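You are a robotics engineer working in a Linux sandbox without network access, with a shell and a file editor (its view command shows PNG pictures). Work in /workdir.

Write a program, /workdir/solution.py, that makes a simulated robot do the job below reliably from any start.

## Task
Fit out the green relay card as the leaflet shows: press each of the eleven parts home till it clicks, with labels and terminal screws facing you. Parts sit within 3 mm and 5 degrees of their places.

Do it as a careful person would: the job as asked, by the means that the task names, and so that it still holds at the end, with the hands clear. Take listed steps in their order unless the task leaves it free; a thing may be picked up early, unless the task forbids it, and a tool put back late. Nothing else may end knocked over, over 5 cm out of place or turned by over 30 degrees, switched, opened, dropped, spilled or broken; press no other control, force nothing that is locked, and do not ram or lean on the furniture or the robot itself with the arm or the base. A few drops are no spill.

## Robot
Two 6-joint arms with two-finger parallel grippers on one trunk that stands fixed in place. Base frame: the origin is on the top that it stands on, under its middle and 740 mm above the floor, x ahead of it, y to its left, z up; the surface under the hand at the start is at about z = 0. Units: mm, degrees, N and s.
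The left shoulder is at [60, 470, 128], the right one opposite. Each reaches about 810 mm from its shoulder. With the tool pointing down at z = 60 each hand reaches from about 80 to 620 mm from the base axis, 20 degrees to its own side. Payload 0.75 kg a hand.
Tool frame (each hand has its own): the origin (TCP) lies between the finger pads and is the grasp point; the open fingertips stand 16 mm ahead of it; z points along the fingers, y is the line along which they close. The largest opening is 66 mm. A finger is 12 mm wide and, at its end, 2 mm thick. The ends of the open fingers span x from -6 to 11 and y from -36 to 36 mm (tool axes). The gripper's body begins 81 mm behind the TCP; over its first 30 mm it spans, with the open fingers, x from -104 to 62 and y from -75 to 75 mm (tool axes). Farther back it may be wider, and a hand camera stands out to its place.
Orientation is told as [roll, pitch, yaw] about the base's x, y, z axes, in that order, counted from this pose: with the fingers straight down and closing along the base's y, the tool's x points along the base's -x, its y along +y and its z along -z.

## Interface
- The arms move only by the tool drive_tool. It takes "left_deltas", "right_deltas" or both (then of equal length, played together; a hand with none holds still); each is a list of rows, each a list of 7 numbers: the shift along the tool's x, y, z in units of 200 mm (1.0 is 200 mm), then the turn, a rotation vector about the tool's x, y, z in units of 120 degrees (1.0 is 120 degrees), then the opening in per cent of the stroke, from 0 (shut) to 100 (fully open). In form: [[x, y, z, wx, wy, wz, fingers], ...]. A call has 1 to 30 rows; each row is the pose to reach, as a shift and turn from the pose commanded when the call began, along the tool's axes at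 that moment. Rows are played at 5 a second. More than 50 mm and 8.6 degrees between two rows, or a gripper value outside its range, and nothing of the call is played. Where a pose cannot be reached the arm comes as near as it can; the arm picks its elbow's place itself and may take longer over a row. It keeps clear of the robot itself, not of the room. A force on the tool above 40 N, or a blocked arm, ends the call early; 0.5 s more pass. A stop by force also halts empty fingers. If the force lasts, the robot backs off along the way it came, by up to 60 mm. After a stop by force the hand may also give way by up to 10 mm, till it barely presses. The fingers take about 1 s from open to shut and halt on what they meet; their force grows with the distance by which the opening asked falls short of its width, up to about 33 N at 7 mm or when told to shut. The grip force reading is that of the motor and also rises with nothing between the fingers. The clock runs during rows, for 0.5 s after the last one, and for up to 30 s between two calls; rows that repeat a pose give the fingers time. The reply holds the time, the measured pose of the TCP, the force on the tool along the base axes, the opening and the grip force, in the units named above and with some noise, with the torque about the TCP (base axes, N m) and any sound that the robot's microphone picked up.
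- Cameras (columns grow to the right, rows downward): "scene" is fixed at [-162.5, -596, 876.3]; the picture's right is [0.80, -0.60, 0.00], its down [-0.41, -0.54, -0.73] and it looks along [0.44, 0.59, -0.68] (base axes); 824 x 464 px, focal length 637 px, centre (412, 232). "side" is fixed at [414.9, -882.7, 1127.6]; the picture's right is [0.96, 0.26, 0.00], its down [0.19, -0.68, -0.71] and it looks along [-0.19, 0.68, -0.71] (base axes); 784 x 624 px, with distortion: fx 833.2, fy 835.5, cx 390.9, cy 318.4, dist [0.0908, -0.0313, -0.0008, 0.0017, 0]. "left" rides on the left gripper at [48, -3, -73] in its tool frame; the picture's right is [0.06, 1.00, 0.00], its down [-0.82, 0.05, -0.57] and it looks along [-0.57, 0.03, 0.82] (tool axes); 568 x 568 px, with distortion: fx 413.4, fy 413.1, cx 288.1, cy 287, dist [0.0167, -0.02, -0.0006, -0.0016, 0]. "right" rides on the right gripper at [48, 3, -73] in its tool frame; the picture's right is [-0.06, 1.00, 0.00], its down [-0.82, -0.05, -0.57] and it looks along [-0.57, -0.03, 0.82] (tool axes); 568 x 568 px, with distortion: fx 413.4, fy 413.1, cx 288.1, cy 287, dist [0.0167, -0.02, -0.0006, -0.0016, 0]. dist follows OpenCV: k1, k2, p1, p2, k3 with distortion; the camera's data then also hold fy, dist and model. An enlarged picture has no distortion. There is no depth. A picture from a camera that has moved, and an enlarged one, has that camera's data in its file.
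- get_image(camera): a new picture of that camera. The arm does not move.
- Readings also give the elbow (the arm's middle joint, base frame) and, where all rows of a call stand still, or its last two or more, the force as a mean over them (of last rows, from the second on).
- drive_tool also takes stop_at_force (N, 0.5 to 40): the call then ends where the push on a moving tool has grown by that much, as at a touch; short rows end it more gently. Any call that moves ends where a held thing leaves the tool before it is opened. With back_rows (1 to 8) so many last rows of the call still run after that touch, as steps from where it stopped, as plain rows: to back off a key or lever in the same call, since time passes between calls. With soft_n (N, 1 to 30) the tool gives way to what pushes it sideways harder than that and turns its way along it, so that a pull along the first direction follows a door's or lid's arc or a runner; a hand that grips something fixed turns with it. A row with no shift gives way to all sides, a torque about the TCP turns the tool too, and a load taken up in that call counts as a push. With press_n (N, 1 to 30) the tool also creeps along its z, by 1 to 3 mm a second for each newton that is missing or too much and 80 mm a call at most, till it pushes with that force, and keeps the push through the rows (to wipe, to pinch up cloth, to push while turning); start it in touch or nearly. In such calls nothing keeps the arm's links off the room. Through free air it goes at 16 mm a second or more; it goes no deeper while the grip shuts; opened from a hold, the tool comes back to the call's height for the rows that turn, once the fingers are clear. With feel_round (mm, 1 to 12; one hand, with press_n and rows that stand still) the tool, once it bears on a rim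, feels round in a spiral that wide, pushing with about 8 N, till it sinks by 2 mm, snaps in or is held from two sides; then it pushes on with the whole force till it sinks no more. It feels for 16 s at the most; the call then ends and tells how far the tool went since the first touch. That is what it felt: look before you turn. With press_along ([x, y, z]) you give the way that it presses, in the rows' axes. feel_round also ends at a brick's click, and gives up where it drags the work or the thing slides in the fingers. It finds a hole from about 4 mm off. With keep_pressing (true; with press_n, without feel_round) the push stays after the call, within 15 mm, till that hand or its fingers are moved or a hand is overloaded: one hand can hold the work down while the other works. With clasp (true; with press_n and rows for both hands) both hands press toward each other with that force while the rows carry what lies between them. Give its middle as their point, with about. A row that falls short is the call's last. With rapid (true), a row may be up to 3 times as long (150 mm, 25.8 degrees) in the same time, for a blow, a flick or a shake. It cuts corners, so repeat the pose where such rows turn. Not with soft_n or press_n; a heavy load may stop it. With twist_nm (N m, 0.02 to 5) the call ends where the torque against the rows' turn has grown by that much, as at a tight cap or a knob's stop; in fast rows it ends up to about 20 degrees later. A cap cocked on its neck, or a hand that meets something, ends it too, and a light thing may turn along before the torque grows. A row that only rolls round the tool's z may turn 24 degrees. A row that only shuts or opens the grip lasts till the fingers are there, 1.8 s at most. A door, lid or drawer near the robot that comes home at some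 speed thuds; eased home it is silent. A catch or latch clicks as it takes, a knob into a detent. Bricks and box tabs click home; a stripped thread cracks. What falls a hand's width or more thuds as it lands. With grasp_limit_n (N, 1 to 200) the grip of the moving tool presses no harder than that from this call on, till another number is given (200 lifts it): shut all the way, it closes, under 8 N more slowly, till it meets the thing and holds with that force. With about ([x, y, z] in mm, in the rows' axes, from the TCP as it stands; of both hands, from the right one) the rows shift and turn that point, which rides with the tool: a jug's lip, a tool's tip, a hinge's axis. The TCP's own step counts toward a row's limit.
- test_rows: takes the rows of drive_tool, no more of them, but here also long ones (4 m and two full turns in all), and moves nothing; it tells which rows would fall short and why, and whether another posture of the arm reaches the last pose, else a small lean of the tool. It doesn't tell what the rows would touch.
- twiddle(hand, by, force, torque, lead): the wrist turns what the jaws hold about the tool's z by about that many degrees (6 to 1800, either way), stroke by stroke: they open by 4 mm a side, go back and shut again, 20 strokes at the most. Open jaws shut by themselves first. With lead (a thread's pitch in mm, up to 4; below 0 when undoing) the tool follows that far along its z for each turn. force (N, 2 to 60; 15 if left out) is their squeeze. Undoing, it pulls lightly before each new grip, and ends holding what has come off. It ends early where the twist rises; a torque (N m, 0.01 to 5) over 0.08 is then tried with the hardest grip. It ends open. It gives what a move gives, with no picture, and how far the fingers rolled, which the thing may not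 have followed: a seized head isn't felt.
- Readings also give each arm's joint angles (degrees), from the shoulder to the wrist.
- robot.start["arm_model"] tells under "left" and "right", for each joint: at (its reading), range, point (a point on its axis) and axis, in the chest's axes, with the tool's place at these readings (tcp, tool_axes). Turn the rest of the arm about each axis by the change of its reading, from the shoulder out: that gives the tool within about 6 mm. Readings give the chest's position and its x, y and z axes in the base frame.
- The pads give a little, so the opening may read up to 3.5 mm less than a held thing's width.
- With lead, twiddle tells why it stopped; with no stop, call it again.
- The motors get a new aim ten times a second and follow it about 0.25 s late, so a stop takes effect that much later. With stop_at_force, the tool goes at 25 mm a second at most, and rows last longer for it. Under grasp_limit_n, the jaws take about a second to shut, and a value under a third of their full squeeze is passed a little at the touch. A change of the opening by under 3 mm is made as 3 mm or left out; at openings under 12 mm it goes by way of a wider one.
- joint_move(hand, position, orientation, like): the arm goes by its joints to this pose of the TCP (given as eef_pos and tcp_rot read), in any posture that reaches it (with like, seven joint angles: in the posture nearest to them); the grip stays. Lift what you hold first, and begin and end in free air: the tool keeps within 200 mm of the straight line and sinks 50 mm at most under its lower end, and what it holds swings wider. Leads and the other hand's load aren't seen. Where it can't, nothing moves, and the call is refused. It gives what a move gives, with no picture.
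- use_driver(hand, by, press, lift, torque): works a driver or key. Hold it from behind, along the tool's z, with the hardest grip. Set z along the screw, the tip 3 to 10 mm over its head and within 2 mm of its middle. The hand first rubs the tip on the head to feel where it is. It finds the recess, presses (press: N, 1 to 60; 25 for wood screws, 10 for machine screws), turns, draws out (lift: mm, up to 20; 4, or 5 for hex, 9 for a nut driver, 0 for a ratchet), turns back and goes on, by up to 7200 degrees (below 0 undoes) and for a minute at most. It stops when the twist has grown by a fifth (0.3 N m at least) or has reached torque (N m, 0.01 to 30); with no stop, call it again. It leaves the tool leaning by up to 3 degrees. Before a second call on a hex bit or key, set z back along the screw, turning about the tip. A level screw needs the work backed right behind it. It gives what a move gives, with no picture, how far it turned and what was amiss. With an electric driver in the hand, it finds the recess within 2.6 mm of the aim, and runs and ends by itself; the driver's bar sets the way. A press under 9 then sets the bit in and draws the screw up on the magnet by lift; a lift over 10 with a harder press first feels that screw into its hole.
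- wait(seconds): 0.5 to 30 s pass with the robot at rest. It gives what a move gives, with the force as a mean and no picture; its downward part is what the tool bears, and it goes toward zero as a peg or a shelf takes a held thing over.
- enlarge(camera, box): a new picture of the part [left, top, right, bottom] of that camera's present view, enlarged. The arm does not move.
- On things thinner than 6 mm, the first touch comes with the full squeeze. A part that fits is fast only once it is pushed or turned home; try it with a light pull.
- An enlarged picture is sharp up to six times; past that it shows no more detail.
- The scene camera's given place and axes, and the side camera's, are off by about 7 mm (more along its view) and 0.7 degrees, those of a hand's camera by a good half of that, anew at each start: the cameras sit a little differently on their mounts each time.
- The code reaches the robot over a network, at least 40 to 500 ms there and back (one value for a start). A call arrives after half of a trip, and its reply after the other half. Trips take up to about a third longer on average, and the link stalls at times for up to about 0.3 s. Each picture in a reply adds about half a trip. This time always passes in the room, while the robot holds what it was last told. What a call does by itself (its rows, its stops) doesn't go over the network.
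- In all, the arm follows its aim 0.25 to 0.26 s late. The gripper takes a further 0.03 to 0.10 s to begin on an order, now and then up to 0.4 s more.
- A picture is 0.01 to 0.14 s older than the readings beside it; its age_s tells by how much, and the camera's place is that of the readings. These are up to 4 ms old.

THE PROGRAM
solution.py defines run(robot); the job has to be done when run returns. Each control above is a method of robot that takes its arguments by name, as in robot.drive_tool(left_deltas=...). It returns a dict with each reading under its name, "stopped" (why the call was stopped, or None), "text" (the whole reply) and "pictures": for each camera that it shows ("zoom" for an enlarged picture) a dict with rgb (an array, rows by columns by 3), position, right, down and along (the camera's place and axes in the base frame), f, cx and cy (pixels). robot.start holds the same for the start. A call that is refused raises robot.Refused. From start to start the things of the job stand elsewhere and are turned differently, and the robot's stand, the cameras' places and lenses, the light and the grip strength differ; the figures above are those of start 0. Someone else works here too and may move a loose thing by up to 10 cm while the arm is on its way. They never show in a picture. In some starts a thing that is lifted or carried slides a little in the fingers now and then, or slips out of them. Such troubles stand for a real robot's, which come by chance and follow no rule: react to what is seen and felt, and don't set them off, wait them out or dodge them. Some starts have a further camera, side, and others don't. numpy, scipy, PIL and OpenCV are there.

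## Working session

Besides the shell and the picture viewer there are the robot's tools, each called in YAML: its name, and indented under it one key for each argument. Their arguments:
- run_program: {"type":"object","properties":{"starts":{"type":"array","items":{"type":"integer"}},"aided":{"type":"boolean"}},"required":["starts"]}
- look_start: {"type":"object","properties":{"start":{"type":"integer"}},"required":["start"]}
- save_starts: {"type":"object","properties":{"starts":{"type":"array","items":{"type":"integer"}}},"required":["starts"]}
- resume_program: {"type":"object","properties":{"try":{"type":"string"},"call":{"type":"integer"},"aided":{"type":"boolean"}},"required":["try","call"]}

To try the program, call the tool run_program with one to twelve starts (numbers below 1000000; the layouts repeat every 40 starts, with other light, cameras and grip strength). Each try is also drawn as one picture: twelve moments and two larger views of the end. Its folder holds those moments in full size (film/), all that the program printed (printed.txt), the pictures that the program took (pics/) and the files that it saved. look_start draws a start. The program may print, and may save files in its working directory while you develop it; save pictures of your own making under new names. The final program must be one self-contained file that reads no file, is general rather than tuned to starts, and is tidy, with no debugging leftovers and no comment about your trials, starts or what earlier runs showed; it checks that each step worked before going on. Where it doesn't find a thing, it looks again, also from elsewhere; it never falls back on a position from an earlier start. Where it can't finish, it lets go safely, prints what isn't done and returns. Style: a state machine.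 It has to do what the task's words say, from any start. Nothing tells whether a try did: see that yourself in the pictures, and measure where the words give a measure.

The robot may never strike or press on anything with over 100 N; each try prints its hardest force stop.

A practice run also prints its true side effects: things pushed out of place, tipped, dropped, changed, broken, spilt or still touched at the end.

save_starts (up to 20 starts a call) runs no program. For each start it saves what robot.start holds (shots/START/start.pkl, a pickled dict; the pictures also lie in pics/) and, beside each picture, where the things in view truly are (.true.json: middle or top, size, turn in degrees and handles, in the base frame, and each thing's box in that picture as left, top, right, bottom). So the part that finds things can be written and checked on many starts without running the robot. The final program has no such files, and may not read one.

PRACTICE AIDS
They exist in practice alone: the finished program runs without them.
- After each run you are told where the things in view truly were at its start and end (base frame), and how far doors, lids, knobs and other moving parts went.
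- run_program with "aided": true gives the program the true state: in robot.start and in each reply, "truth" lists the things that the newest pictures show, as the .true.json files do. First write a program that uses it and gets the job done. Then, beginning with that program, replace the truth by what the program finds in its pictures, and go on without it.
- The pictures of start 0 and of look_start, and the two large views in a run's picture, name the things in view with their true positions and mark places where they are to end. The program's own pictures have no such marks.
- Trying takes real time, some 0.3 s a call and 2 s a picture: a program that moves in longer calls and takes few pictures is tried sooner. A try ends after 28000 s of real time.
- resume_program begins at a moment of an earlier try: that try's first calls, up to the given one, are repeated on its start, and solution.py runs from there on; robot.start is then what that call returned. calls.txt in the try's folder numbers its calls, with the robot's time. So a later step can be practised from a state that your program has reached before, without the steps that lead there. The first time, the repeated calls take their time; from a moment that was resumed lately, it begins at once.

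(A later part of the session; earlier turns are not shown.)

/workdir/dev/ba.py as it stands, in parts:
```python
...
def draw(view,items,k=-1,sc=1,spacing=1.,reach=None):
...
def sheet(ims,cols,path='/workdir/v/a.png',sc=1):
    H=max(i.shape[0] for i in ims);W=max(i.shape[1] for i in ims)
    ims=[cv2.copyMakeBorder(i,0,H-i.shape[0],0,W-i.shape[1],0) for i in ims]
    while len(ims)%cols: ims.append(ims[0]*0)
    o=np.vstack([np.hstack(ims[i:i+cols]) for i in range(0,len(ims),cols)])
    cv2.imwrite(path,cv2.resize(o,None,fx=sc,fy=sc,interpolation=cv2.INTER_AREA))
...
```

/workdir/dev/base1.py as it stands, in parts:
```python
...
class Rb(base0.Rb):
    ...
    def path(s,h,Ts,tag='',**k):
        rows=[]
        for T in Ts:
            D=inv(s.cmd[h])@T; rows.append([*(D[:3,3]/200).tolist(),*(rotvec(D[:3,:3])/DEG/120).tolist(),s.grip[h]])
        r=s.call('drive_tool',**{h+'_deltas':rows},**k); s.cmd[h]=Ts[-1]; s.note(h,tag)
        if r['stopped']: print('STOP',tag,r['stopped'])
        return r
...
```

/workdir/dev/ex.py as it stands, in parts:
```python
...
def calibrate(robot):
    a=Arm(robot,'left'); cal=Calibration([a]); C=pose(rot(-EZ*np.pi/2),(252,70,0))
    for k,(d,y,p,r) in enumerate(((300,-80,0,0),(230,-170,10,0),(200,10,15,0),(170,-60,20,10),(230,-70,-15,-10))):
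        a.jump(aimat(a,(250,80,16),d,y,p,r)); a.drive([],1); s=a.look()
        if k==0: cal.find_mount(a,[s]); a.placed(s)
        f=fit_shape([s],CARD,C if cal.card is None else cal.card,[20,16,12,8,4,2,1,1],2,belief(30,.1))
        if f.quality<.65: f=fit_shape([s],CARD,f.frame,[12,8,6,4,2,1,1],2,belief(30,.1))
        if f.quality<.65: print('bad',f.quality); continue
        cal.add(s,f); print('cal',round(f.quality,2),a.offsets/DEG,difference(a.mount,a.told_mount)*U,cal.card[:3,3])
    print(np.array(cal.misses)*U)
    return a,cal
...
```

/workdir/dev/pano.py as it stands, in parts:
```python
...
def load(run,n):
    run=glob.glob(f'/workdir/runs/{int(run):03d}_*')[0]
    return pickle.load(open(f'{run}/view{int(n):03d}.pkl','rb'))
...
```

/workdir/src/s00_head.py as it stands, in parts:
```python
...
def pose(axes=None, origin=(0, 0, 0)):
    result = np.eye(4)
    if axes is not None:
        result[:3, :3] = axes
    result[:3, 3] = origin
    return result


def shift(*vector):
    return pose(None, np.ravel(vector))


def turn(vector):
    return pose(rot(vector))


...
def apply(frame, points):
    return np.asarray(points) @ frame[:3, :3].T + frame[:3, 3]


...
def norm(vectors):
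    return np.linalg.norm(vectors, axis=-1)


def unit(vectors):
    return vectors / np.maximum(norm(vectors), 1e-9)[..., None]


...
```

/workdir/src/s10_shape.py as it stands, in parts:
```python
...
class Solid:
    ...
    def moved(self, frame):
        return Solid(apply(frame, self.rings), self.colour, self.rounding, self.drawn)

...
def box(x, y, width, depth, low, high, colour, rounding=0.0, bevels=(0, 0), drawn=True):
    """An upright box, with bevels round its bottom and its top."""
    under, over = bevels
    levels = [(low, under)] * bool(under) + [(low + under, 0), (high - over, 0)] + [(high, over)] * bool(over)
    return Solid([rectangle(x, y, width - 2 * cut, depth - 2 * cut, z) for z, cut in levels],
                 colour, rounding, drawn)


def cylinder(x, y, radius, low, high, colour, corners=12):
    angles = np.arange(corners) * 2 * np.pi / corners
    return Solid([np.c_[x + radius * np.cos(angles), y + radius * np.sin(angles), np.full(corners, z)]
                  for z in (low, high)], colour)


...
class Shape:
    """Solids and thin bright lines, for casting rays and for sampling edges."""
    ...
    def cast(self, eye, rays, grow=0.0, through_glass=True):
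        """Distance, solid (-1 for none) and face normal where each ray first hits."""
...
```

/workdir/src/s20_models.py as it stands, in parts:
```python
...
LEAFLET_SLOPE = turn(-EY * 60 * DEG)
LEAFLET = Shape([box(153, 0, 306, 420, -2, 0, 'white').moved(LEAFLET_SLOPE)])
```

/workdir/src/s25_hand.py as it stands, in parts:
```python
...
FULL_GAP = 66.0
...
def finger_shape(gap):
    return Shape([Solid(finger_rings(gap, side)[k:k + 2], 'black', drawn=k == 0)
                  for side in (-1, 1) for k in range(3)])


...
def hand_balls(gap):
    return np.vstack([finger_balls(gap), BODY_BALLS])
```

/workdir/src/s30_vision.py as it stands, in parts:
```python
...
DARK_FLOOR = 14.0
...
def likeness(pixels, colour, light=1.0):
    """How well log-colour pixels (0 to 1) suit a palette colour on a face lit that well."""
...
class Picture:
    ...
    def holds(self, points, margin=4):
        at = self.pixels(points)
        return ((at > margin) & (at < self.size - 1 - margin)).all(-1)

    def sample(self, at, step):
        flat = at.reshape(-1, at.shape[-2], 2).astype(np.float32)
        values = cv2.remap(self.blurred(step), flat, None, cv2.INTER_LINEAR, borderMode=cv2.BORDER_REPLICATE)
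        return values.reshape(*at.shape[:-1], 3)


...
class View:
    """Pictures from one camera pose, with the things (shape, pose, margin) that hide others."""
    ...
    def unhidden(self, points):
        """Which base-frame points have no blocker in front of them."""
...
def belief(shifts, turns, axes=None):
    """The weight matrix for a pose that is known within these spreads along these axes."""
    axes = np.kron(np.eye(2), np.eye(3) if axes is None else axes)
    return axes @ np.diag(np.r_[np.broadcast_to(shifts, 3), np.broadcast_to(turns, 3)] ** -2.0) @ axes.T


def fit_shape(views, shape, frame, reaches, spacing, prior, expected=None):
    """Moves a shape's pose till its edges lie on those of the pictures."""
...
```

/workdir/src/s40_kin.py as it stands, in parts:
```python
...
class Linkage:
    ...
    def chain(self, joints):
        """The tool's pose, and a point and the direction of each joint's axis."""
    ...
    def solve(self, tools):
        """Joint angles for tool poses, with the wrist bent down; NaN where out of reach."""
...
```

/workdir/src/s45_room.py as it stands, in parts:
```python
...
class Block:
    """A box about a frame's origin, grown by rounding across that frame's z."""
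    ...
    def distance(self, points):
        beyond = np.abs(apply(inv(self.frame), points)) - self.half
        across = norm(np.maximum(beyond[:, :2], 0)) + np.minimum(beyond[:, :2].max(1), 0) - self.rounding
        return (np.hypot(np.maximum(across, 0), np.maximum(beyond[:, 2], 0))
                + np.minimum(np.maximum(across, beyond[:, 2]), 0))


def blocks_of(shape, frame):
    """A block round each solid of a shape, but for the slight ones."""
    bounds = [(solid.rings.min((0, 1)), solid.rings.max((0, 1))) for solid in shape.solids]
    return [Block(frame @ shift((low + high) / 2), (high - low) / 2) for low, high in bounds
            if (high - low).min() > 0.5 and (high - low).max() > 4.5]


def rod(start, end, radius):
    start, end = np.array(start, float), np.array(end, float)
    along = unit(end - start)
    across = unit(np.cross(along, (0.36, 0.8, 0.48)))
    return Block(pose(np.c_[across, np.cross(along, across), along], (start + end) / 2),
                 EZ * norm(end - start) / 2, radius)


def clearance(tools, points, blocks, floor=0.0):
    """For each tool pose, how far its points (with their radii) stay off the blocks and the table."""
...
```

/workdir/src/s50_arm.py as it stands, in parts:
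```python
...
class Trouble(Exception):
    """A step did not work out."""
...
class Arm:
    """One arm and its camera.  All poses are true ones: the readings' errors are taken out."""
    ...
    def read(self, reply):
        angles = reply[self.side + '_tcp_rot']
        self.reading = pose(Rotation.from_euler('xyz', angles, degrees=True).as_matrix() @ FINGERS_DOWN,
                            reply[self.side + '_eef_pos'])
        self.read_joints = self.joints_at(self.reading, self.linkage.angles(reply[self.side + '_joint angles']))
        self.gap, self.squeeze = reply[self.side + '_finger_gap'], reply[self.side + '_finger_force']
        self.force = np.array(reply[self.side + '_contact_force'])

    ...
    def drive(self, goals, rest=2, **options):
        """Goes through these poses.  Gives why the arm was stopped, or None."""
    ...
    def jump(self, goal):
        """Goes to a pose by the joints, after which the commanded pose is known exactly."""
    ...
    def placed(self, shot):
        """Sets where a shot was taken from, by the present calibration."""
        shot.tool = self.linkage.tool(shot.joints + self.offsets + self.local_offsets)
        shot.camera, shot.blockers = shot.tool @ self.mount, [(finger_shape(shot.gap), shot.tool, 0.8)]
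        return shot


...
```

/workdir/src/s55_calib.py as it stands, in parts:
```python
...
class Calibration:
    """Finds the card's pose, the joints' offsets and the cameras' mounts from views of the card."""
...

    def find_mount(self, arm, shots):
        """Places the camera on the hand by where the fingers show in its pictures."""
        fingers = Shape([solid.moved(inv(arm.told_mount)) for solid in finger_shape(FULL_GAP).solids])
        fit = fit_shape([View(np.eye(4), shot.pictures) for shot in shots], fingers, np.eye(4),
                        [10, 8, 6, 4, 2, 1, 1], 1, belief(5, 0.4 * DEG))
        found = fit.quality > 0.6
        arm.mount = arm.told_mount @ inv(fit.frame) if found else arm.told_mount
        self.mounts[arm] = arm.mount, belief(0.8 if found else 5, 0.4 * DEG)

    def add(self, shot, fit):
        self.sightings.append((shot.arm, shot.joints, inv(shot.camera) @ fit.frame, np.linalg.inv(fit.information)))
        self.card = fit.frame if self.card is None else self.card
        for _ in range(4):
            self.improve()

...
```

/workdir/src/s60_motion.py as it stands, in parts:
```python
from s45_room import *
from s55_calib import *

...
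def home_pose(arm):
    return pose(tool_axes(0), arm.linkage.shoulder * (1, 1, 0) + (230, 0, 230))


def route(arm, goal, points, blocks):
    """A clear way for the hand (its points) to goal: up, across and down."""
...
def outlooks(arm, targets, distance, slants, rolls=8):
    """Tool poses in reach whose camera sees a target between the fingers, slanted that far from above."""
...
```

```bash
cd /workdir; cat > src/s65_find.py <<'EOF'
from s60_motion import *


# ---------------------------------------------------------------- finding large things

PLAN_GRAIN = 4.0
PLAN = np.stack(np.meshgrid(np.arange(-60, 660, PLAN_GRAIN), np.arange(-640, 640, PLAN_GRAIN)), -1)


def colour_plan(shots, colour, height):
    """A plan of the table: where a colour shows at that height (up to 1) and where not (down to -1)."""
    points = np.dstack([PLAN, np.full(PLAN.shape[:2], height)])
    total, count = np.zeros((2, *PLAN.shape[:2]), np.float32)
    for shot in shots:
        picture, seen = shot.pictures[0], apply(inv(shot.camera), points)
        valid = picture.holds(seen) & (norm(seen) < 600)
        valid[valid] = shot.unhidden(points[valid])
        pixels = np.log(picture.sample(picture.pixels(seen), 3) + DARK_FLOOR)
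        total += valid * (2 * likeness(pixels, COLOUR[colour]) - 1)
        count += valid
    return total / np.maximum(count, 1)


def find_slab(plan, size, yaws):
    """The score and pose of the rectangle that stands out best in a colour plan."""
    steps = np.arange(-int(norm(size) / 2 / PLAN_GRAIN) - 5, int(norm(size) / 2 / PLAN_GRAIN) + 6) * PLAN_GRAIN
    grid = np.stack(np.meshgrid(steps, steps), -1)
    found = []
    for yaw in yaws:
        beyond = (np.abs(grid @ rot(EZ * yaw)[:2, :2]) - np.array(size) / 2).max(-1)
        inside, ring = beyond <= 0, (beyond > 2) & (beyond < 18)
        _, score, _, (column, row) = cv2.minMaxLoc(cv2.filter2D(
            plan, -1, 0.6 * inside / inside.sum() - 0.4 * ring / ring.sum(), borderType=cv2.BORDER_CONSTANT))
        found.append((score, pose(rot(EZ * yaw), (*PLAN[row, column], 0))))
    return max(found, key=lambda entry: entry[0])


def find_card(shot, expected):
    """The card in a shot that shows most of it, or None."""
    def guesses():
        if expected is not None:
            yield expected
        slab = find_slab(colour_plan([shot], 'board', BOARD_TOP), (240, 170), np.arange(0, 180, 6) * DEG)[1]
        for offset in ((0, 0, 0), (0, 0, 20), (0, 0, -20), (0, 15, 0), (0, -15, 0)):
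            yield slab @ shift(offset)
            yield slab @ turn(EZ * np.pi) @ shift(offset)

    for guess in guesses():
        fit = fit_shape([shot], CARD, guess, [20, 16, 12, 8, 4, 2, 1], 2, belief(30, 0.1))
        if fit.quality > 0.35:
            fit = fit_shape([shot], CARD, fit.frame, [6, 4, 2, 1, 1], 2, belief(30, 0.1))
        if fit.quality > 0.62 and fit.support > 600:
            return fit
    return None
EOF
cat > src/s70_bench.py <<'EOF'
from s65_find import *


# ---------------------------------------------------------------- the work place

CELLS = np.array([(x, y, 5.0) for x in range(0, 561, 28) for y in range(-370, 561, 28)])


@dataclass(eq=False)
class Thing:
    shape: Shape
    frame: np.ndarray


def as_shape(blocks):
    """Boxes round these blocks, for telling what they hide."""
    return Shape([box(0, 0, *(2 * (b.half[:2] + b.rounding)), -b.half[2], b.half[2], 'black').moved(b.frame)
                  if not b.rounding else cylinder(0, 0, b.rounding, -b.half[2], b.half[2], 'black').moved(b.frame)
                  for b in blocks])


class Bench:
    """What is known of the work place, and how the hands get about in it."""

    def __init__(self, robot):
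        self.arms = self.left, self.right = [Arm(robot, side) for side in ('left', 'right')]
        self.calibration = Calibration(self.arms)
        self.things, self.parts = [], []
        self.stand = [rod((0, 0, 0), (0, 0, 38), 52), rod((0, 0, 38), (0, 0, 110), 42),
                      rod((0, 0, 90), (-140, 0, 600), 28)]
        for arm in self.arms:
            foot = arm.linkage.shoulder * (1, 1, 0)
            self.stand += [rod(foot, foot + 14 * EZ, 106), rod(foot, foot + 160 * EZ, 70)]
        self.out = set(self.arms)

    @property
    def card(self):
        return self.calibration.card

    def other(self, arm):
        return self.right if arm is self.left else self.left

    def robot_blocks(self, arm):
        other = self.other(arm)
        tool, joints, _ = other.linkage.chain(other.joints)
        return self.stand + [rod(joints[1], joints[2], 60), rod(joints[2], joints[3], 50),
                             Block(tool @ shift(-25, 0, -110), np.array([90, 75, 127]))]

    def blocks(self, arm, without=None):
        """Everything that an arm has to keep clear of."""
        things = self.things + self.parts + ([] if self.card is None else [Thing(CARD, self.card)])
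        return self.robot_blocks(arm) + [block for thing in things if thing is not without and thing.frame is not None
                                         for block in blocks_of(thing.shape, thing.frame)]

    def go(self, arm, goal):
        """Takes a hand to a pose in free air, with the other one out of its way."""
        self.park(self.other(arm))
        self.out.add(arm)
        self.follow(arm, goal)

    def follow(self, arm, goal):
        way = route(arm, goal, hand_balls(max(arm.gap, arm.opening)), self.blocks(arm))
        arm.trim = np.zeros(6)
        if arm.drive(way):
            raise Trouble('the hand met something on its way')

    def park(self, arm):
        if arm in self.out:
            self.follow(arm, home_pose(arm))
            arm.jump(arm.goal)
            self.out.remove(arm)

    def look(self, arm, points=None, border=10):
        shot = arm.look(points, border)
        shot.blockers.append((as_shape(self.robot_blocks(arm)), np.eye(4), 0))
        return shot

    def free_outlooks(self, arm, *arguments):
        tools = outlooks(arm, *arguments)
        return tools[clearance(tools, hand_balls(FULL_GAP)[::3], self.blocks(arm)) > 25]

    def effort(self, arm, tools):
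        """About how many seconds the arm needs to get to these poses."""
        return (np.abs(arm.linkage.solve(tools) - arm.joints) * (2.5, 2.5, 2, 2, 2, 1.8)).max(-1)

    def calibrate(self, arm, count):
        """Looks at the card in postures that differ as much as may be.  Gives the shots."""
        shots, postures, seen = [], [], 0
        for attempt in range(count + 6):
            ahead = (260, (60, -90, 210)[attempt % 3], 0)
            tools = self.free_outlooks(arm, ahead if self.card is None else self.card[:3, 3],
                                       330 if arm is self.right or not seen else 260, (0, 15, 30, 42), 12)
            joints = arm.linkage.solve(tools)
            novelty = np.min([norm(joints - posture) for posture in postures] + [np.full(len(tools), 1.5)], 0)
            steepness = -(tools @ arm.mount)[:, 2, 2]
            best = np.argmax(novelty + 2 * steepness - 0.15 * self.effort(arm, tools))
            postures.append(joints[best])
            self.go(arm, tools[best])
            shots.append(self.look(arm))
            if not self.calibration.has_mount(arm):
                self.calibration.find_mount(arm, shots[-1])
            fit = find_card(arm.placed(shots[-1]), self.card)
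            if fit:
                self.calibration.add(shots[-1], fit)
                arm.goal = arm.tool
                seen += 1
            if seen == count:
                return shots
        raise Trouble('the card was not found')

    def sight(self, arm, cameras, cells):
        """How well (0 to 1) each camera pose shows each cell of the table."""
        steps = (np.arange(24) - 11.5) / 18
        rays = unit(np.dstack([*np.meshgrid(steps, steps, indexing='ij'), np.ones((24, 24))])).reshape(-1, 3)
        free = np.isinf(finger_shape(FULL_GAP).cast(arm.mount[:3, 3], rays @ arm.mount[:3, :3].T, 4)[0]).reshape(24, 24)
        free[[0, -1]] = free[:, [0, -1]] = False
        toward = cells - cameras[:, None, :3, 3]
        seen = toward @ cameras[:, :3, :3]
        at = np.clip(seen[..., :2] / np.maximum(seen[..., 2:], 1) * 18 + 12, 0, 23).astype(int)
        return (free[at[..., 0], at[..., 1]] * np.clip((480 - norm(seen)) / 90, 0, 1)
                * np.clip((-unit(toward)[..., 2] - 0.6) / 0.2, 0, 1))

    def scan(self, arm, cells, need):
        """Yields shots of the table till the cells are seen as well as they need to be."""
        self.park(self.other(arm))
        targets = np.unique(np.round(cells[need > 0.3] / 90) * 90, axis=0)
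        tools = self.free_outlooks(arm, targets, 320, (0, 22))
        sights = self.sight(arm, tools @ arm.mount, cells)
        need = need.copy()
        while len(tools) and (sights @ need).max() > 6:
            best = np.argmax(sights @ need / (8 + self.effort(arm, tools)))
            self.go(arm, tools[best])
            shot = self.look(arm)
            need *= 1 - sights[best] * np.where(shot.unhidden(cells), 1, 0.7)
            yield shot
EOF
python - <<'EOF'
p='/workdir/src/s55_calib.py'; s=open(p).read()
a=s.index("    def find_mount"); b=s.index("    def add(")
s=s[:a]+'''    def has_mount(self, arm):
        return arm in self.mounts

    def find_mount(self, arm, shot):
        """Places the camera on the hand by where the open fingers show in its picture."""
        fingers = Shape([solid.moved(inv(arm.told_mount)) for solid in finger_shape(FULL_GAP).solids])
        fit = fit_shape([View(np.eye(4), shot.pictures)], fingers, np.eye(4), [10, 8, 6, 4, 2, 1, 1], 1,
                        belief(5, 0.4 * DEG))
        if fit.quality > 0.75:
            arm.mount = arm.told_mount @ inv(fit.frame)
            self.mounts[arm] = arm.mount, belief(0.8, 0.4 * DEG)

'''+s[b:]
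open(p,'w').write(s)
p='/workdir/src/s50_arm.py'; s=open(p).read()
s=s.replace("shot.camera, shot.blockers = shot.tool @ self.mount, [(finger_shape(shot.gap), shot.tool, 0.8)]","shot.camera = shot.tool @ self.mount\n        shot.blockers[:1] = [(finger_shape(shot.gap), shot.tool, 0.8)]")
open(p,'w').write(s)
p='/workdir/dev/ex.py'; s=open(p).read()
s=s.replace("from s55_calib import *","from s70_bench import *").replace("find_mount(a,[s])","find_mount(a,s)")
open(p,'w').write(s)
EOF
cat > solution.py <<'EOF'
import sys; sys.path.insert(0,'/workdir/dev')
from ex import *
def run(robot):
    t=time.time(); b=Bench(robot); shots=[]
    b.things=[Thing(LEAFLET,shift(420,y,0)) for y in(-560,-140,280)]
    b.park(b.right)
    try:
        for arm,n,cells in((b.left,4,CELLS[CELLS[:,1]>0]),(b.right,3,CELLS[CELLS[:,1]<=0])):
            b.park(b.other(arm))
            shots+=b.calibrate(arm,n); need=np.ones(len(cells))
            need[np.min([k.distance(cells) for k in b.stand],0)<0]=0
            for s in shots: s.arm.placed(s); need*=1-b.sight(s.arm,s.camera[None],cells)[0]*s.unhidden(cells)
            print(arm.side,len(shots),round(time.time()-t),end=' ')
            shots+=list(b.scan(arm,cells,need)); print(len(shots),round(time.time()-t),arm.offsets/DEG)
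    finally:
        for a in b.arms: a.robot=None
        for s in shots: s.pictures[0]._blurred={}
        pickle.dump((b,shots),open('survey.pkl','wb'))
        print(time.strftime('%X'),round(time.process_time()),b.card[:2,3],np.abs(np.array(b.calibration.misses)*U).max(0))
EOF
```

```text
(no output)
```

run_program:
  starts: [0,1,34]
  aided: true

```text
start 0: the program crashed; ended at 37 s after 18 calls; force stops 0; side effects: none; picture: runs/013_start0/film.png
truly, at the start (base frame, mm): plug-in relay middle [412.0, 376.0, 21.0], turned -79.0 degrees; plug-in relay middle [170.0, 252.0, 21.0], turned 99.0 degrees; plug-in relay middle [200.0, 390.0, 21.0], turned -32.0 degrees; timer module middle [345.0, 341.0, 24.0], turned 84.0 degrees; processor module middle [376.0, 270.0, 11.0], turned 11.0 degrees; orange terminal block middle [366.0, -32.0, 12.0], turned -176.0 degrees; green terminal block middle [141.0, -98.0, 8.0], turned -123.0 degrees; grey terminal block middle [242.0, -202.0, 12.0], turned -157.0 degrees; red fuse middle [122.0, -1.0, 3.0], turned 149.0 degrees; beige fuse middle [167.0, -162.0, 3.0], turned -67.0 degrees; fuse cover middle [377.0, 117.0, 16.0], turned 30.0 degrees; clogged element middle [390.0, -440.0, 18.0], turned 90.0 degrees; leaflet middle [541.0, -560.0, 133.0], turned -90.0 degrees; scrap tray middle [280.0, -365.0, 15.0], turned -90.0 degrees; parts holder middle [310.0, -135.0, 7.0], turned -90.0 degrees
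truly, at the end (base frame, mm): plug-in relay middle [412.0, 376.0, 21.0], turned -79.0 degrees; plug-in relay middle [170.0, 252.0, 21.0], turned 99.0 degrees; plug-in relay middle [200.0, 390.0, 21.0], turned -32.0 degrees; timer module middle [345.0, 341.0, 24.0], turned 84.0 degrees; processor module middle [376.0, 270.0, 11.0], turned 11.0 degrees; orange terminal block middle [366.0, -32.0, 12.0], turned -176.0 degrees; green terminal block middle [141.0, -98.0, 8.0], turned -123.0 degrees; grey terminal block middle [242.0, -202.0, 12.0], turned -157.0 degrees; red fuse middle [122.0, -1.0, 3.0], turned 149.0 degrees; beige fuse middle [167.0, -162.0, 3.0], turned -67.0 degrees; fuse cover middle [377.0, 117.0, 16.0], turned 30.0 degrees; clogged element middle [390.0, -440.0, 18.0], turned 90.0 degrees; scrap tray middle [280.0, -365.0, 15.0], turned -90.0 degrees; leaflet middle [541.0, -560.0, 133.0], turned -90.0 degrees; parts holder middle [310.0, -135.0, 7.0], turned -90.0 degrees
left 4 22 10:17:51 3 [244.46  65.46] [0.37 0.16 0.2  0.1  0.13 0.04]
Traceback (most recent call last):
  File "solution.py", line 14, in run
    shots+=list(b.scan(arm,cells,need)); print(len(shots),round(time.time()-t),arm.offsets/DEG)
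           ~~~~^^^^^^^^^^^^^^^^^^^^^^^^
  File "/workdir/src/s70_bench.py", line 132, in scan
    self.go(arm, tools[best])
    ~~~~~~~^^^^^^^^^^^^^^^^^^
  File "/workdir/src/s70_bench.py", line 59, in go
    self.follow(arm, goal)
    ~~~~~~~~~~~^^^^^^^^^^^
  File "/workdir/src/s70_bench.py", line 62, in follow
    way = route(arm, goal, hand_balls(max(arm.gap, arm.opening)), self.blocks(arm))
  File "/workdir/src/s60_motion.py", line 68, in route
    raise Trouble('there is no clear way')
s50_arm.Trouble: there is no clear way

start 1: the program crashed; ended at 37 s after 18 calls; force stops 0; side effects: none; picture: runs/013_start1/film.png
truly, at the start (base frame, mm): plug-in relay middle [94.0, 122.0, 21.0], turned -151.0 degrees; plug-in relay middle [506.0, 343.0, 21.0], turned 137.0 degrees; plug-in relay middle [385.0, 85.0, 21.0], turned 112.0 degrees; timer module middle [170.0, 350.0, 24.0], turned -11.0 degrees; processor module middle [151.0, 246.0, 11.0], turned 71.0 degrees; orange terminal block middle [353.0, -188.0, 12.0], turned 48.0 degrees; green terminal block middle [414.0, -4.0, 8.0], turned 122.0 degrees; grey terminal block middle [304.0, -209.0, 12.0], turned 82.0 degrees; red fuse middle [271.0, -74.0, 4.0], turned -176.0 degrees; beige fuse middle [358.0, -66.0, 3.0], turned 14.0 degrees; fuse cover middle [425.0, -213.0, 16.0], turned -122.0 degrees; parts holder middle [310.0, -135.0, 7.0], turned -90.0 degrees; leaflet middle [541.0, 70.0, 133.0], turned -90.0 degrees; scrap tray middle [280.0, -365.0, 15.0], turned -90.0 degrees; clogged element middle [390.0, -440.0, 18.0], turned 90.0 degrees
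truly, at the end (base frame, mm): plug-in relay middle [94.0, 122.0, 21.0], turned -151.0 degrees; plug-in relay middle [506.0, 343.0, 21.0], turned 137.0 degrees; plug-in relay middle [385.0, 85.0, 21.0], turned 112.0 degrees; timer module middle [170.0, 350.0, 24.0], turned -11.0 degrees; processor module middle [151.0, 246.0, 11.0], turned 71.0 degrees; orange terminal block middle [353.0, -188.0, 12.0], turned 48.0 degrees; green terminal block middle [414.0, -4.0, 8.0], turned 122.0 degrees; grey terminal block middle [304.0, -209.0, 12.0], turned 82.0 degrees; red fuse middle [271.0, -74.0, 4.0], turned -176.0 degrees; beige fuse middle [358.0, -66.0, 3.0], turned 14.0 degrees; fuse cover middle [425.0, -213.0, 16.0], turned -122.0 degrees; clogged element middle [390.0, -440.0, 18.0], turned 90.0 degrees; scrap tray middle [280.0, -365.0, 15.0], turned -90.0 degrees; leaflet middle [541.0, -560.0, 133.0], turned -90.0 degrees; parts holder middle [310.0, -135.0, 7.0], turned -90.0 degrees
left 4 22 10:17:49 3 [255.25  75.78] [0.18 0.06 0.44 0.05 0.09 0.02]
Traceback (most recent call last):
  File "solution.py", line 14, in run
    shots+=list(b.scan(arm,cells,need)); print(len(shots),round(time.time()-t),arm.offsets/DEG)
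           ~~~~^^^^^^^^^^^^^^^^^^^^^^^^
  File "/workdir/src/s70_bench.py", line 132, in scan
    self.go(arm, tools[best])
    ~~~~~~~^^^^^^^^^^^^^^^^^^
  File "/workdir/src/s70_bench.py", line 59, in go
    self.follow(arm, goal)
    ~~~~~~~~~~~^^^^^^^^^^^
  File "/workdir/src/s70_bench.py", line 62, in follow
    way = route(arm, goal, hand_balls(max(arm.gap, arm.opening)), self.blocks(arm))
  File "/workdir/src/s60_motion.py", line 68, in route
    raise Trouble('there is no clear way')
s50_arm.Trouble: there is no clear way

start 34: the program crashed; ended at 32 s after 14 calls; force stops 0; side effects: none; picture: runs/013_start34/film.png
truly, at the start (base frame, mm): plug-in relay middle [106.0, 136.0, 21.0], turned -67.0 degrees; plug-in relay middle [368.0, 35.0, 21.0], turned 147.0 degrees; plug-in relay middle [260.0, 404.0, 21.0], turned -8.0 degrees; timer module middle [256.0, 328.0, 24.0], turned -43.0 degrees; processor module middle [353.0, 309.0, 11.0], turned -93.0 degrees; orange terminal block middle [413.0, -253.0, 12.0], turned 46.0 degrees; green terminal block middle [337.0, -278.0, 8.0], turned -139.0 degrees; grey terminal block middle [120.0, -112.0, 12.0], turned 64.0 degrees; red fuse middle [338.0, -134.0, 12.0], turned -167.0 degrees; beige fuse middle [355.0, 158.0, 10.0], turned -167.0 degrees; fuse cover middle [262.0, -261.0, 16.0], turned 7.0 degrees; parts holder middle [319.0, -132.0, 7.0], turned -77.0 degrees; leaflet middle [541.0, 112.0, 133.0], turned -89.0 degrees; scrap tray middle [280.0, -365.0, 15.0], turned -90.0 degrees; clogged element middle [390.0, -440.0, 18.0], turned 90.0 degrees
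truly, at the end (base frame, mm): plug-in relay middle [106.0, 136.0, 21.0], turned -67.0 degrees; plug-in relay middle [368.0, 35.0, 21.0], turned 147.0 degrees; plug-in relay middle [260.0, 404.0, 21.0], turned -8.0 degrees; timer module middle [256.0, 328.0, 24.0], turned -43.0 degrees; processor module middle [353.0, 309.0, 11.0], turned -93.0 degrees; orange terminal block middle [413.0, -253.0, 12.0], turned 46.0 degrees; green terminal block middle [337.0, -278.0, 8.0], turned -139.0 degrees; grey terminal block middle [120.0, -112.0, 12.0], turned 64.0 degrees; red fuse middle [338.0, -134.0, 12.0], turned -167.0 degrees; beige fuse middle [355.0, 158.0, 10.0], turned -167.0 degrees; fuse cover middle [262.0, -261.0, 16.0], turned 7.0 degrees; clogged element middle [390.0, -440.0, 18.0], turned 90.0 degrees; scrap tray middle [280.0, -365.0, 15.0], turned -90.0 degrees; leaflet middle [541.0, -560.0, 133.0], turned -90.0 degrees; parts holder middle [319.0, -132.0, 7.0], turned -77.0 degrees; leaflet middle [541.0, 112.0, 133.0], turned -89.0 degrees
left 4 22 10:17:45 2 [248.37  68.19] [0.23 0.2  0.28 0.1  0.12 0.05]
Traceback (most recent call last):
  File "solution.py", line 14, in run
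    shots+=list(b.scan(arm,cells,need)); print(len(shots),round(time.time()-t),arm.offsets/DEG)
           ~~~~^^^^^^^^^^^^^^^^^^^^^^^^
  File "/workdir/src/s70_bench.py", line 132, in scan
    self.go(arm, tools[best])
    ~~~~~~~^^^^^^^^^^^^^^^^^^
  File "/workdir/src/s70_bench.py", line 59, in go
    self.follow(arm, goal)
    ~~~~~~~~~~~^^^^^^^^^^^
  File "/workdir/src/s70_bench.py", line 62, in follow
    way = route(arm, goal, hand_balls(max(arm.gap, arm.opening)), self.blocks(arm))
  File "/workdir/src/s60_motion.py", line 68, in route
    raise Trouble('there is no clear way')
s50_arm.Trouble: there is no clear way
```

```bash
cd /workdir; python - <<'EOF'
p='/workdir/src/s20_models.py'; s=open(p).read()
s=s.replace("LEAFLET = Shape([box(153, 0, 306, 420, -2, 0, 'white').moved(LEAFLET_SLOPE)])","LEAFLET = Shape([box(153, 0, 306, 420, -70, 0, 'white')])\nWALL = Shape([box(100, 0, 200, 2000, 0, 1500, 'white')])")
open(p,'w').write(s)
p='/workdir/src/s70_bench.py'; s=open(p).read()
s=s.replace("""        shot.blockers.append((as_shape(self.robot_blocks(arm)), np.eye(4), 0))
""","""        shoulder, elbow = arm.linkage.chain(arm.joints)[1][1:3]
        shot.blockers.append((as_shape(self.robot_blocks(arm) + [rod(shoulder, elbow, 45)]), np.eye(4), 0))
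""")
open(p,'w').write(s)
p='/workdir/solution.py'; s=open(p).read()
s=s.replace("[Thing(LEAFLET,shift(420,y,0)) for y in(-560,-140,280)]","[Thing(LEAFLET,shift(420,y,0)@LEAFLET_SLOPE) for y in(-560,-140,280)]+[Thing(WALL,shift(610,0,0))]")
open(p,'w').write(s)
EOF
```

```text
(no output)
```

run_program:
  starts: [0,34]
  aided: true

```text
start 0: the program ran to its end; ended at 80 s after 39 calls; force stops 0; side effects: none; picture: runs/014_start0/film.png
truly, at the start (base frame, mm): plug-in relay middle [412.0, 376.0, 21.0], turned -79.0 degrees; plug-in relay middle [170.0, 252.0, 21.0], turned 99.0 degrees; plug-in relay middle [200.0, 390.0, 21.0], turned -32.0 degrees; timer module middle [345.0, 341.0, 24.0], turned 84.0 degrees; processor module middle [376.0, 270.0, 11.0], turned 11.0 degrees; orange terminal block middle [366.0, -32.0, 12.0], turned -176.0 degrees; green terminal block middle [141.0, -98.0, 8.0], turned -123.0 degrees; grey terminal block middle [242.0, -202.0, 12.0], turned -157.0 degrees; red fuse middle [122.0, -1.0, 3.0], turned 149.0 degrees; beige fuse middle [167.0, -162.0, 3.0], turned -67.0 degrees; fuse cover middle [377.0, 117.0, 16.0], turned 30.0 degrees; clogged element middle [390.0, -440.0, 18.0], turned 90.0 degrees; leaflet middle [541.0, -560.0, 133.0], turned -90.0 degrees; scrap tray middle [280.0, -365.0, 15.0], turned -90.0 degrees; parts holder middle [310.0, -135.0, 7.0], turned -90.0 degrees
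truly, at the end (base frame, mm): plug-in relay middle [412.0, 376.0, 21.0], turned -79.0 degrees; plug-in relay middle [170.0, 252.0, 21.0], turned 99.0 degrees; plug-in relay middle [200.0, 390.0, 21.0], turned -32.0 degrees; timer module middle [345.0, 341.0, 24.0], turned 84.0 degrees; processor module middle [376.0, 270.0, 11.0], turned 11.0 degrees; orange terminal block middle [366.0, -32.0, 12.0], turned -176.0 degrees; green terminal block middle [141.0, -98.0, 8.0], turned -123.0 degrees; grey terminal block middle [242.0, -202.0, 12.0], turned -157.0 degrees; red fuse middle [122.0, -1.0, 3.0], turned 149.0 degrees; beige fuse middle [167.0, -162.0, 3.0], turned -67.0 degrees; fuse cover middle [377.0, 117.0, 16.0], turned 30.0 degrees; parts holder middle [310.0, -135.0, 7.0], turned -90.0 degrees; scrap tray middle [280.0, -365.0, 15.0], turned -90.0 degrees
left 4 23 10 57 [ 0.   -0.17 -0.43 -2.35  2.31  4.73]
right 13 90 17 121 [-0.02 -0.03  0.28 -0.25  2.25 -2.06]
10:20:30 4 [247.64  67.24] [0.42 0.45 0.45 0.13 0.21 0.09]

start 34: the program ran to its end; ended at 73 s after 34 calls; force stops 0; side effects: none; picture: runs/014_start34/film.png
truly, at the start (base frame, mm): plug-in relay middle [106.0, 136.0, 21.0], turned -67.0 degrees; plug-in relay middle [368.0, 35.0, 21.0], turned 147.0 degrees; plug-in relay middle [260.0, 404.0, 21.0], turned -8.0 degrees; timer module middle [256.0, 328.0, 24.0], turned -43.0 degrees; processor module middle [353.0, 309.0, 11.0], turned -93.0 degrees; orange terminal block middle [413.0, -253.0, 12.0], turned 46.0 degrees; green terminal block middle [337.0, -278.0, 8.0], turned -139.0 degrees; grey terminal block middle [120.0, -112.0, 12.0], turned 64.0 degrees; red fuse middle [338.0, -134.0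, 12.0], turned -167.0 degrees; beige fuse middle [355.0, 158.0, 10.0], turned -167.0 degrees; fuse cover middle [262.0, -261.0, 16.0], turned 7.0 degrees; parts holder middle [319.0, -132.0, 7.0], turned -77.0 degrees; leaflet middle [541.0, 112.0, 133.0], turned -89.0 degrees; scrap tray middle [280.0, -365.0, 15.0], turned -90.0 degrees; clogged element middle [390.0, -440.0, 18.0], turned 90.0 degrees
truly, at the end (base frame, mm): plug-in relay middle [106.0, 136.0, 21.0], turned -67.0 degrees; plug-in relay middle [368.0, 35.0, 21.0], turned 147.0 degrees; plug-in relay middle [260.0, 404.0, 21.0], turned -8.0 degrees; timer module middle [256.0, 328.0, 24.0], turned -43.0 degrees; processor module middle [353.0, 309.0, 11.0], turned -93.0 degrees; orange terminal block middle [413.0, -253.0, 12.0], turned 46.0 degrees; green terminal block middle [337.0, -278.0, 8.0], turned -139.0 degrees; grey terminal block middle [120.0, -112.0, 12.0], turned 64.0 degrees; red fuse middle [338.0, -134.0, 12.0], turned -167.0 degrees; beige fuse middle [355.0, 158.0, 10.0], turned -167.0 degrees; fuse cover middle [262.0, -261.0, 16.0], turned 7.0 degrees; parts holder middle [319.0, -132.0, 7.0], turned -77.0 degrees; scrap tray middle [280.0, -365.0, 15.0], turned -90.0 degrees; clogged element middle [390.0, -440.0, 18.0], turned 90.0 degrees; leaflet middle [541.0, -560.0, 133.0], turned -90.0 degrees; leaflet middle [541.0, 112.0, 133.0], turned -89.0 degrees
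left 4 22 8 44 [ 0.   -0.39  0.7  -0.73  0.85  2.78]
right 11 73 15 105 [-1.27 -0.37 -0.06  3.5   1.49 -0.9 ]
10:20:15 4 [253.06  71.75] [0.33 0.37 0.53 0.3  0.18 0.07]
```

```bash
cd /workdir/dev; cat >> ex.py <<'EOF'
def survey(start):
    import glob
    b,shots=pickle.load(open(sorted(glob.glob(f'/workdir/runs/*_start{start}/survey.pkl'))[-1],'rb'))
    for s in shots: s.arm.placed(s)
    return b,shots
def truth(start):
    import glob,json
    T={}
    for f in glob.glob(f'/workdir/shots/{start%40}/pics/*.true.json'):
        for t in json.load(open(f))['things']: T[t['name'],tuple(t['centre'])]=t
    return list(T.values())
EOF
python - <<'EOF'
from ex import *
b,shots=survey(0)
ba.sheet([ba.draw(s,[(CARD,b.card)],spacing=6) for s in shots],6,sc=.5)
for s in shots: print(s.arm.side,s.camera[:3,3],s.joints/DEG)
EOF
```

```text
left [254.47 151.31 326.25] [-41.     4.2   92.38 -38.77  86.05 -63.72]
left [207.19 106.55 243.76] [ -62.19   -9.75  123.85  -17.66   28.33 -135.67]
left [246.64 195.51 225.89] [-38.42 -12.36 140.88 -81.55  40.41 -69.95]
left [294.29 116.6  251.86] [-60.31  32.31  57.72   4.   109.99  27.37]
left [364.97 357.54 317.57] [-26.15  12.9   78.45  13.15 115.19  16.93]
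left [180.52 360.07 321.39] [-75.54 -31.08 123.28  28.89 101.15  56.94]
left [363.66 368.51 299.64] [-38.38   3.34 100.94  45.96  94.02  39.77]
left [369.49  99.93 296.04] [-65.34  16.66  83.89  51.25  75.69 104.03]
left [214.87 176.12 293.76] [-72.47   6.47  87.99   9.37 103.78  62.7 ]
left [277.4  363.78 298.07] [-49.07  -7.47 114.    42.11  99.37  30.61]
right [243.89 -26.25 321.62] [53.41 21.6  68.69 38.54 83.72 77.89]
right [249.37  65.58 324.13] [ 66.82  22.15  63.99  12.56  64.86 156.68]
right [134.31 -47.51 279.82] [ 72.05  -4.32 113.5   22.74  25.75 110.78]
right [ 361.16 -270.56  316.27] [ 30.   -18.84 115.61   9.25  52.89 163.53]
right [ 212.04 -270.72  296.32] [ 28.01 -29.87 128.64  36.11  83.49 121.73]
right [ 419.05 -182.08  292.28] [ 29.17   3.83  97.58  21.93  46.03 105.37]
right [ 91.73 -90.9  316.44] [69.69  7.74 86.54 27.96 93.97 72.48]
```

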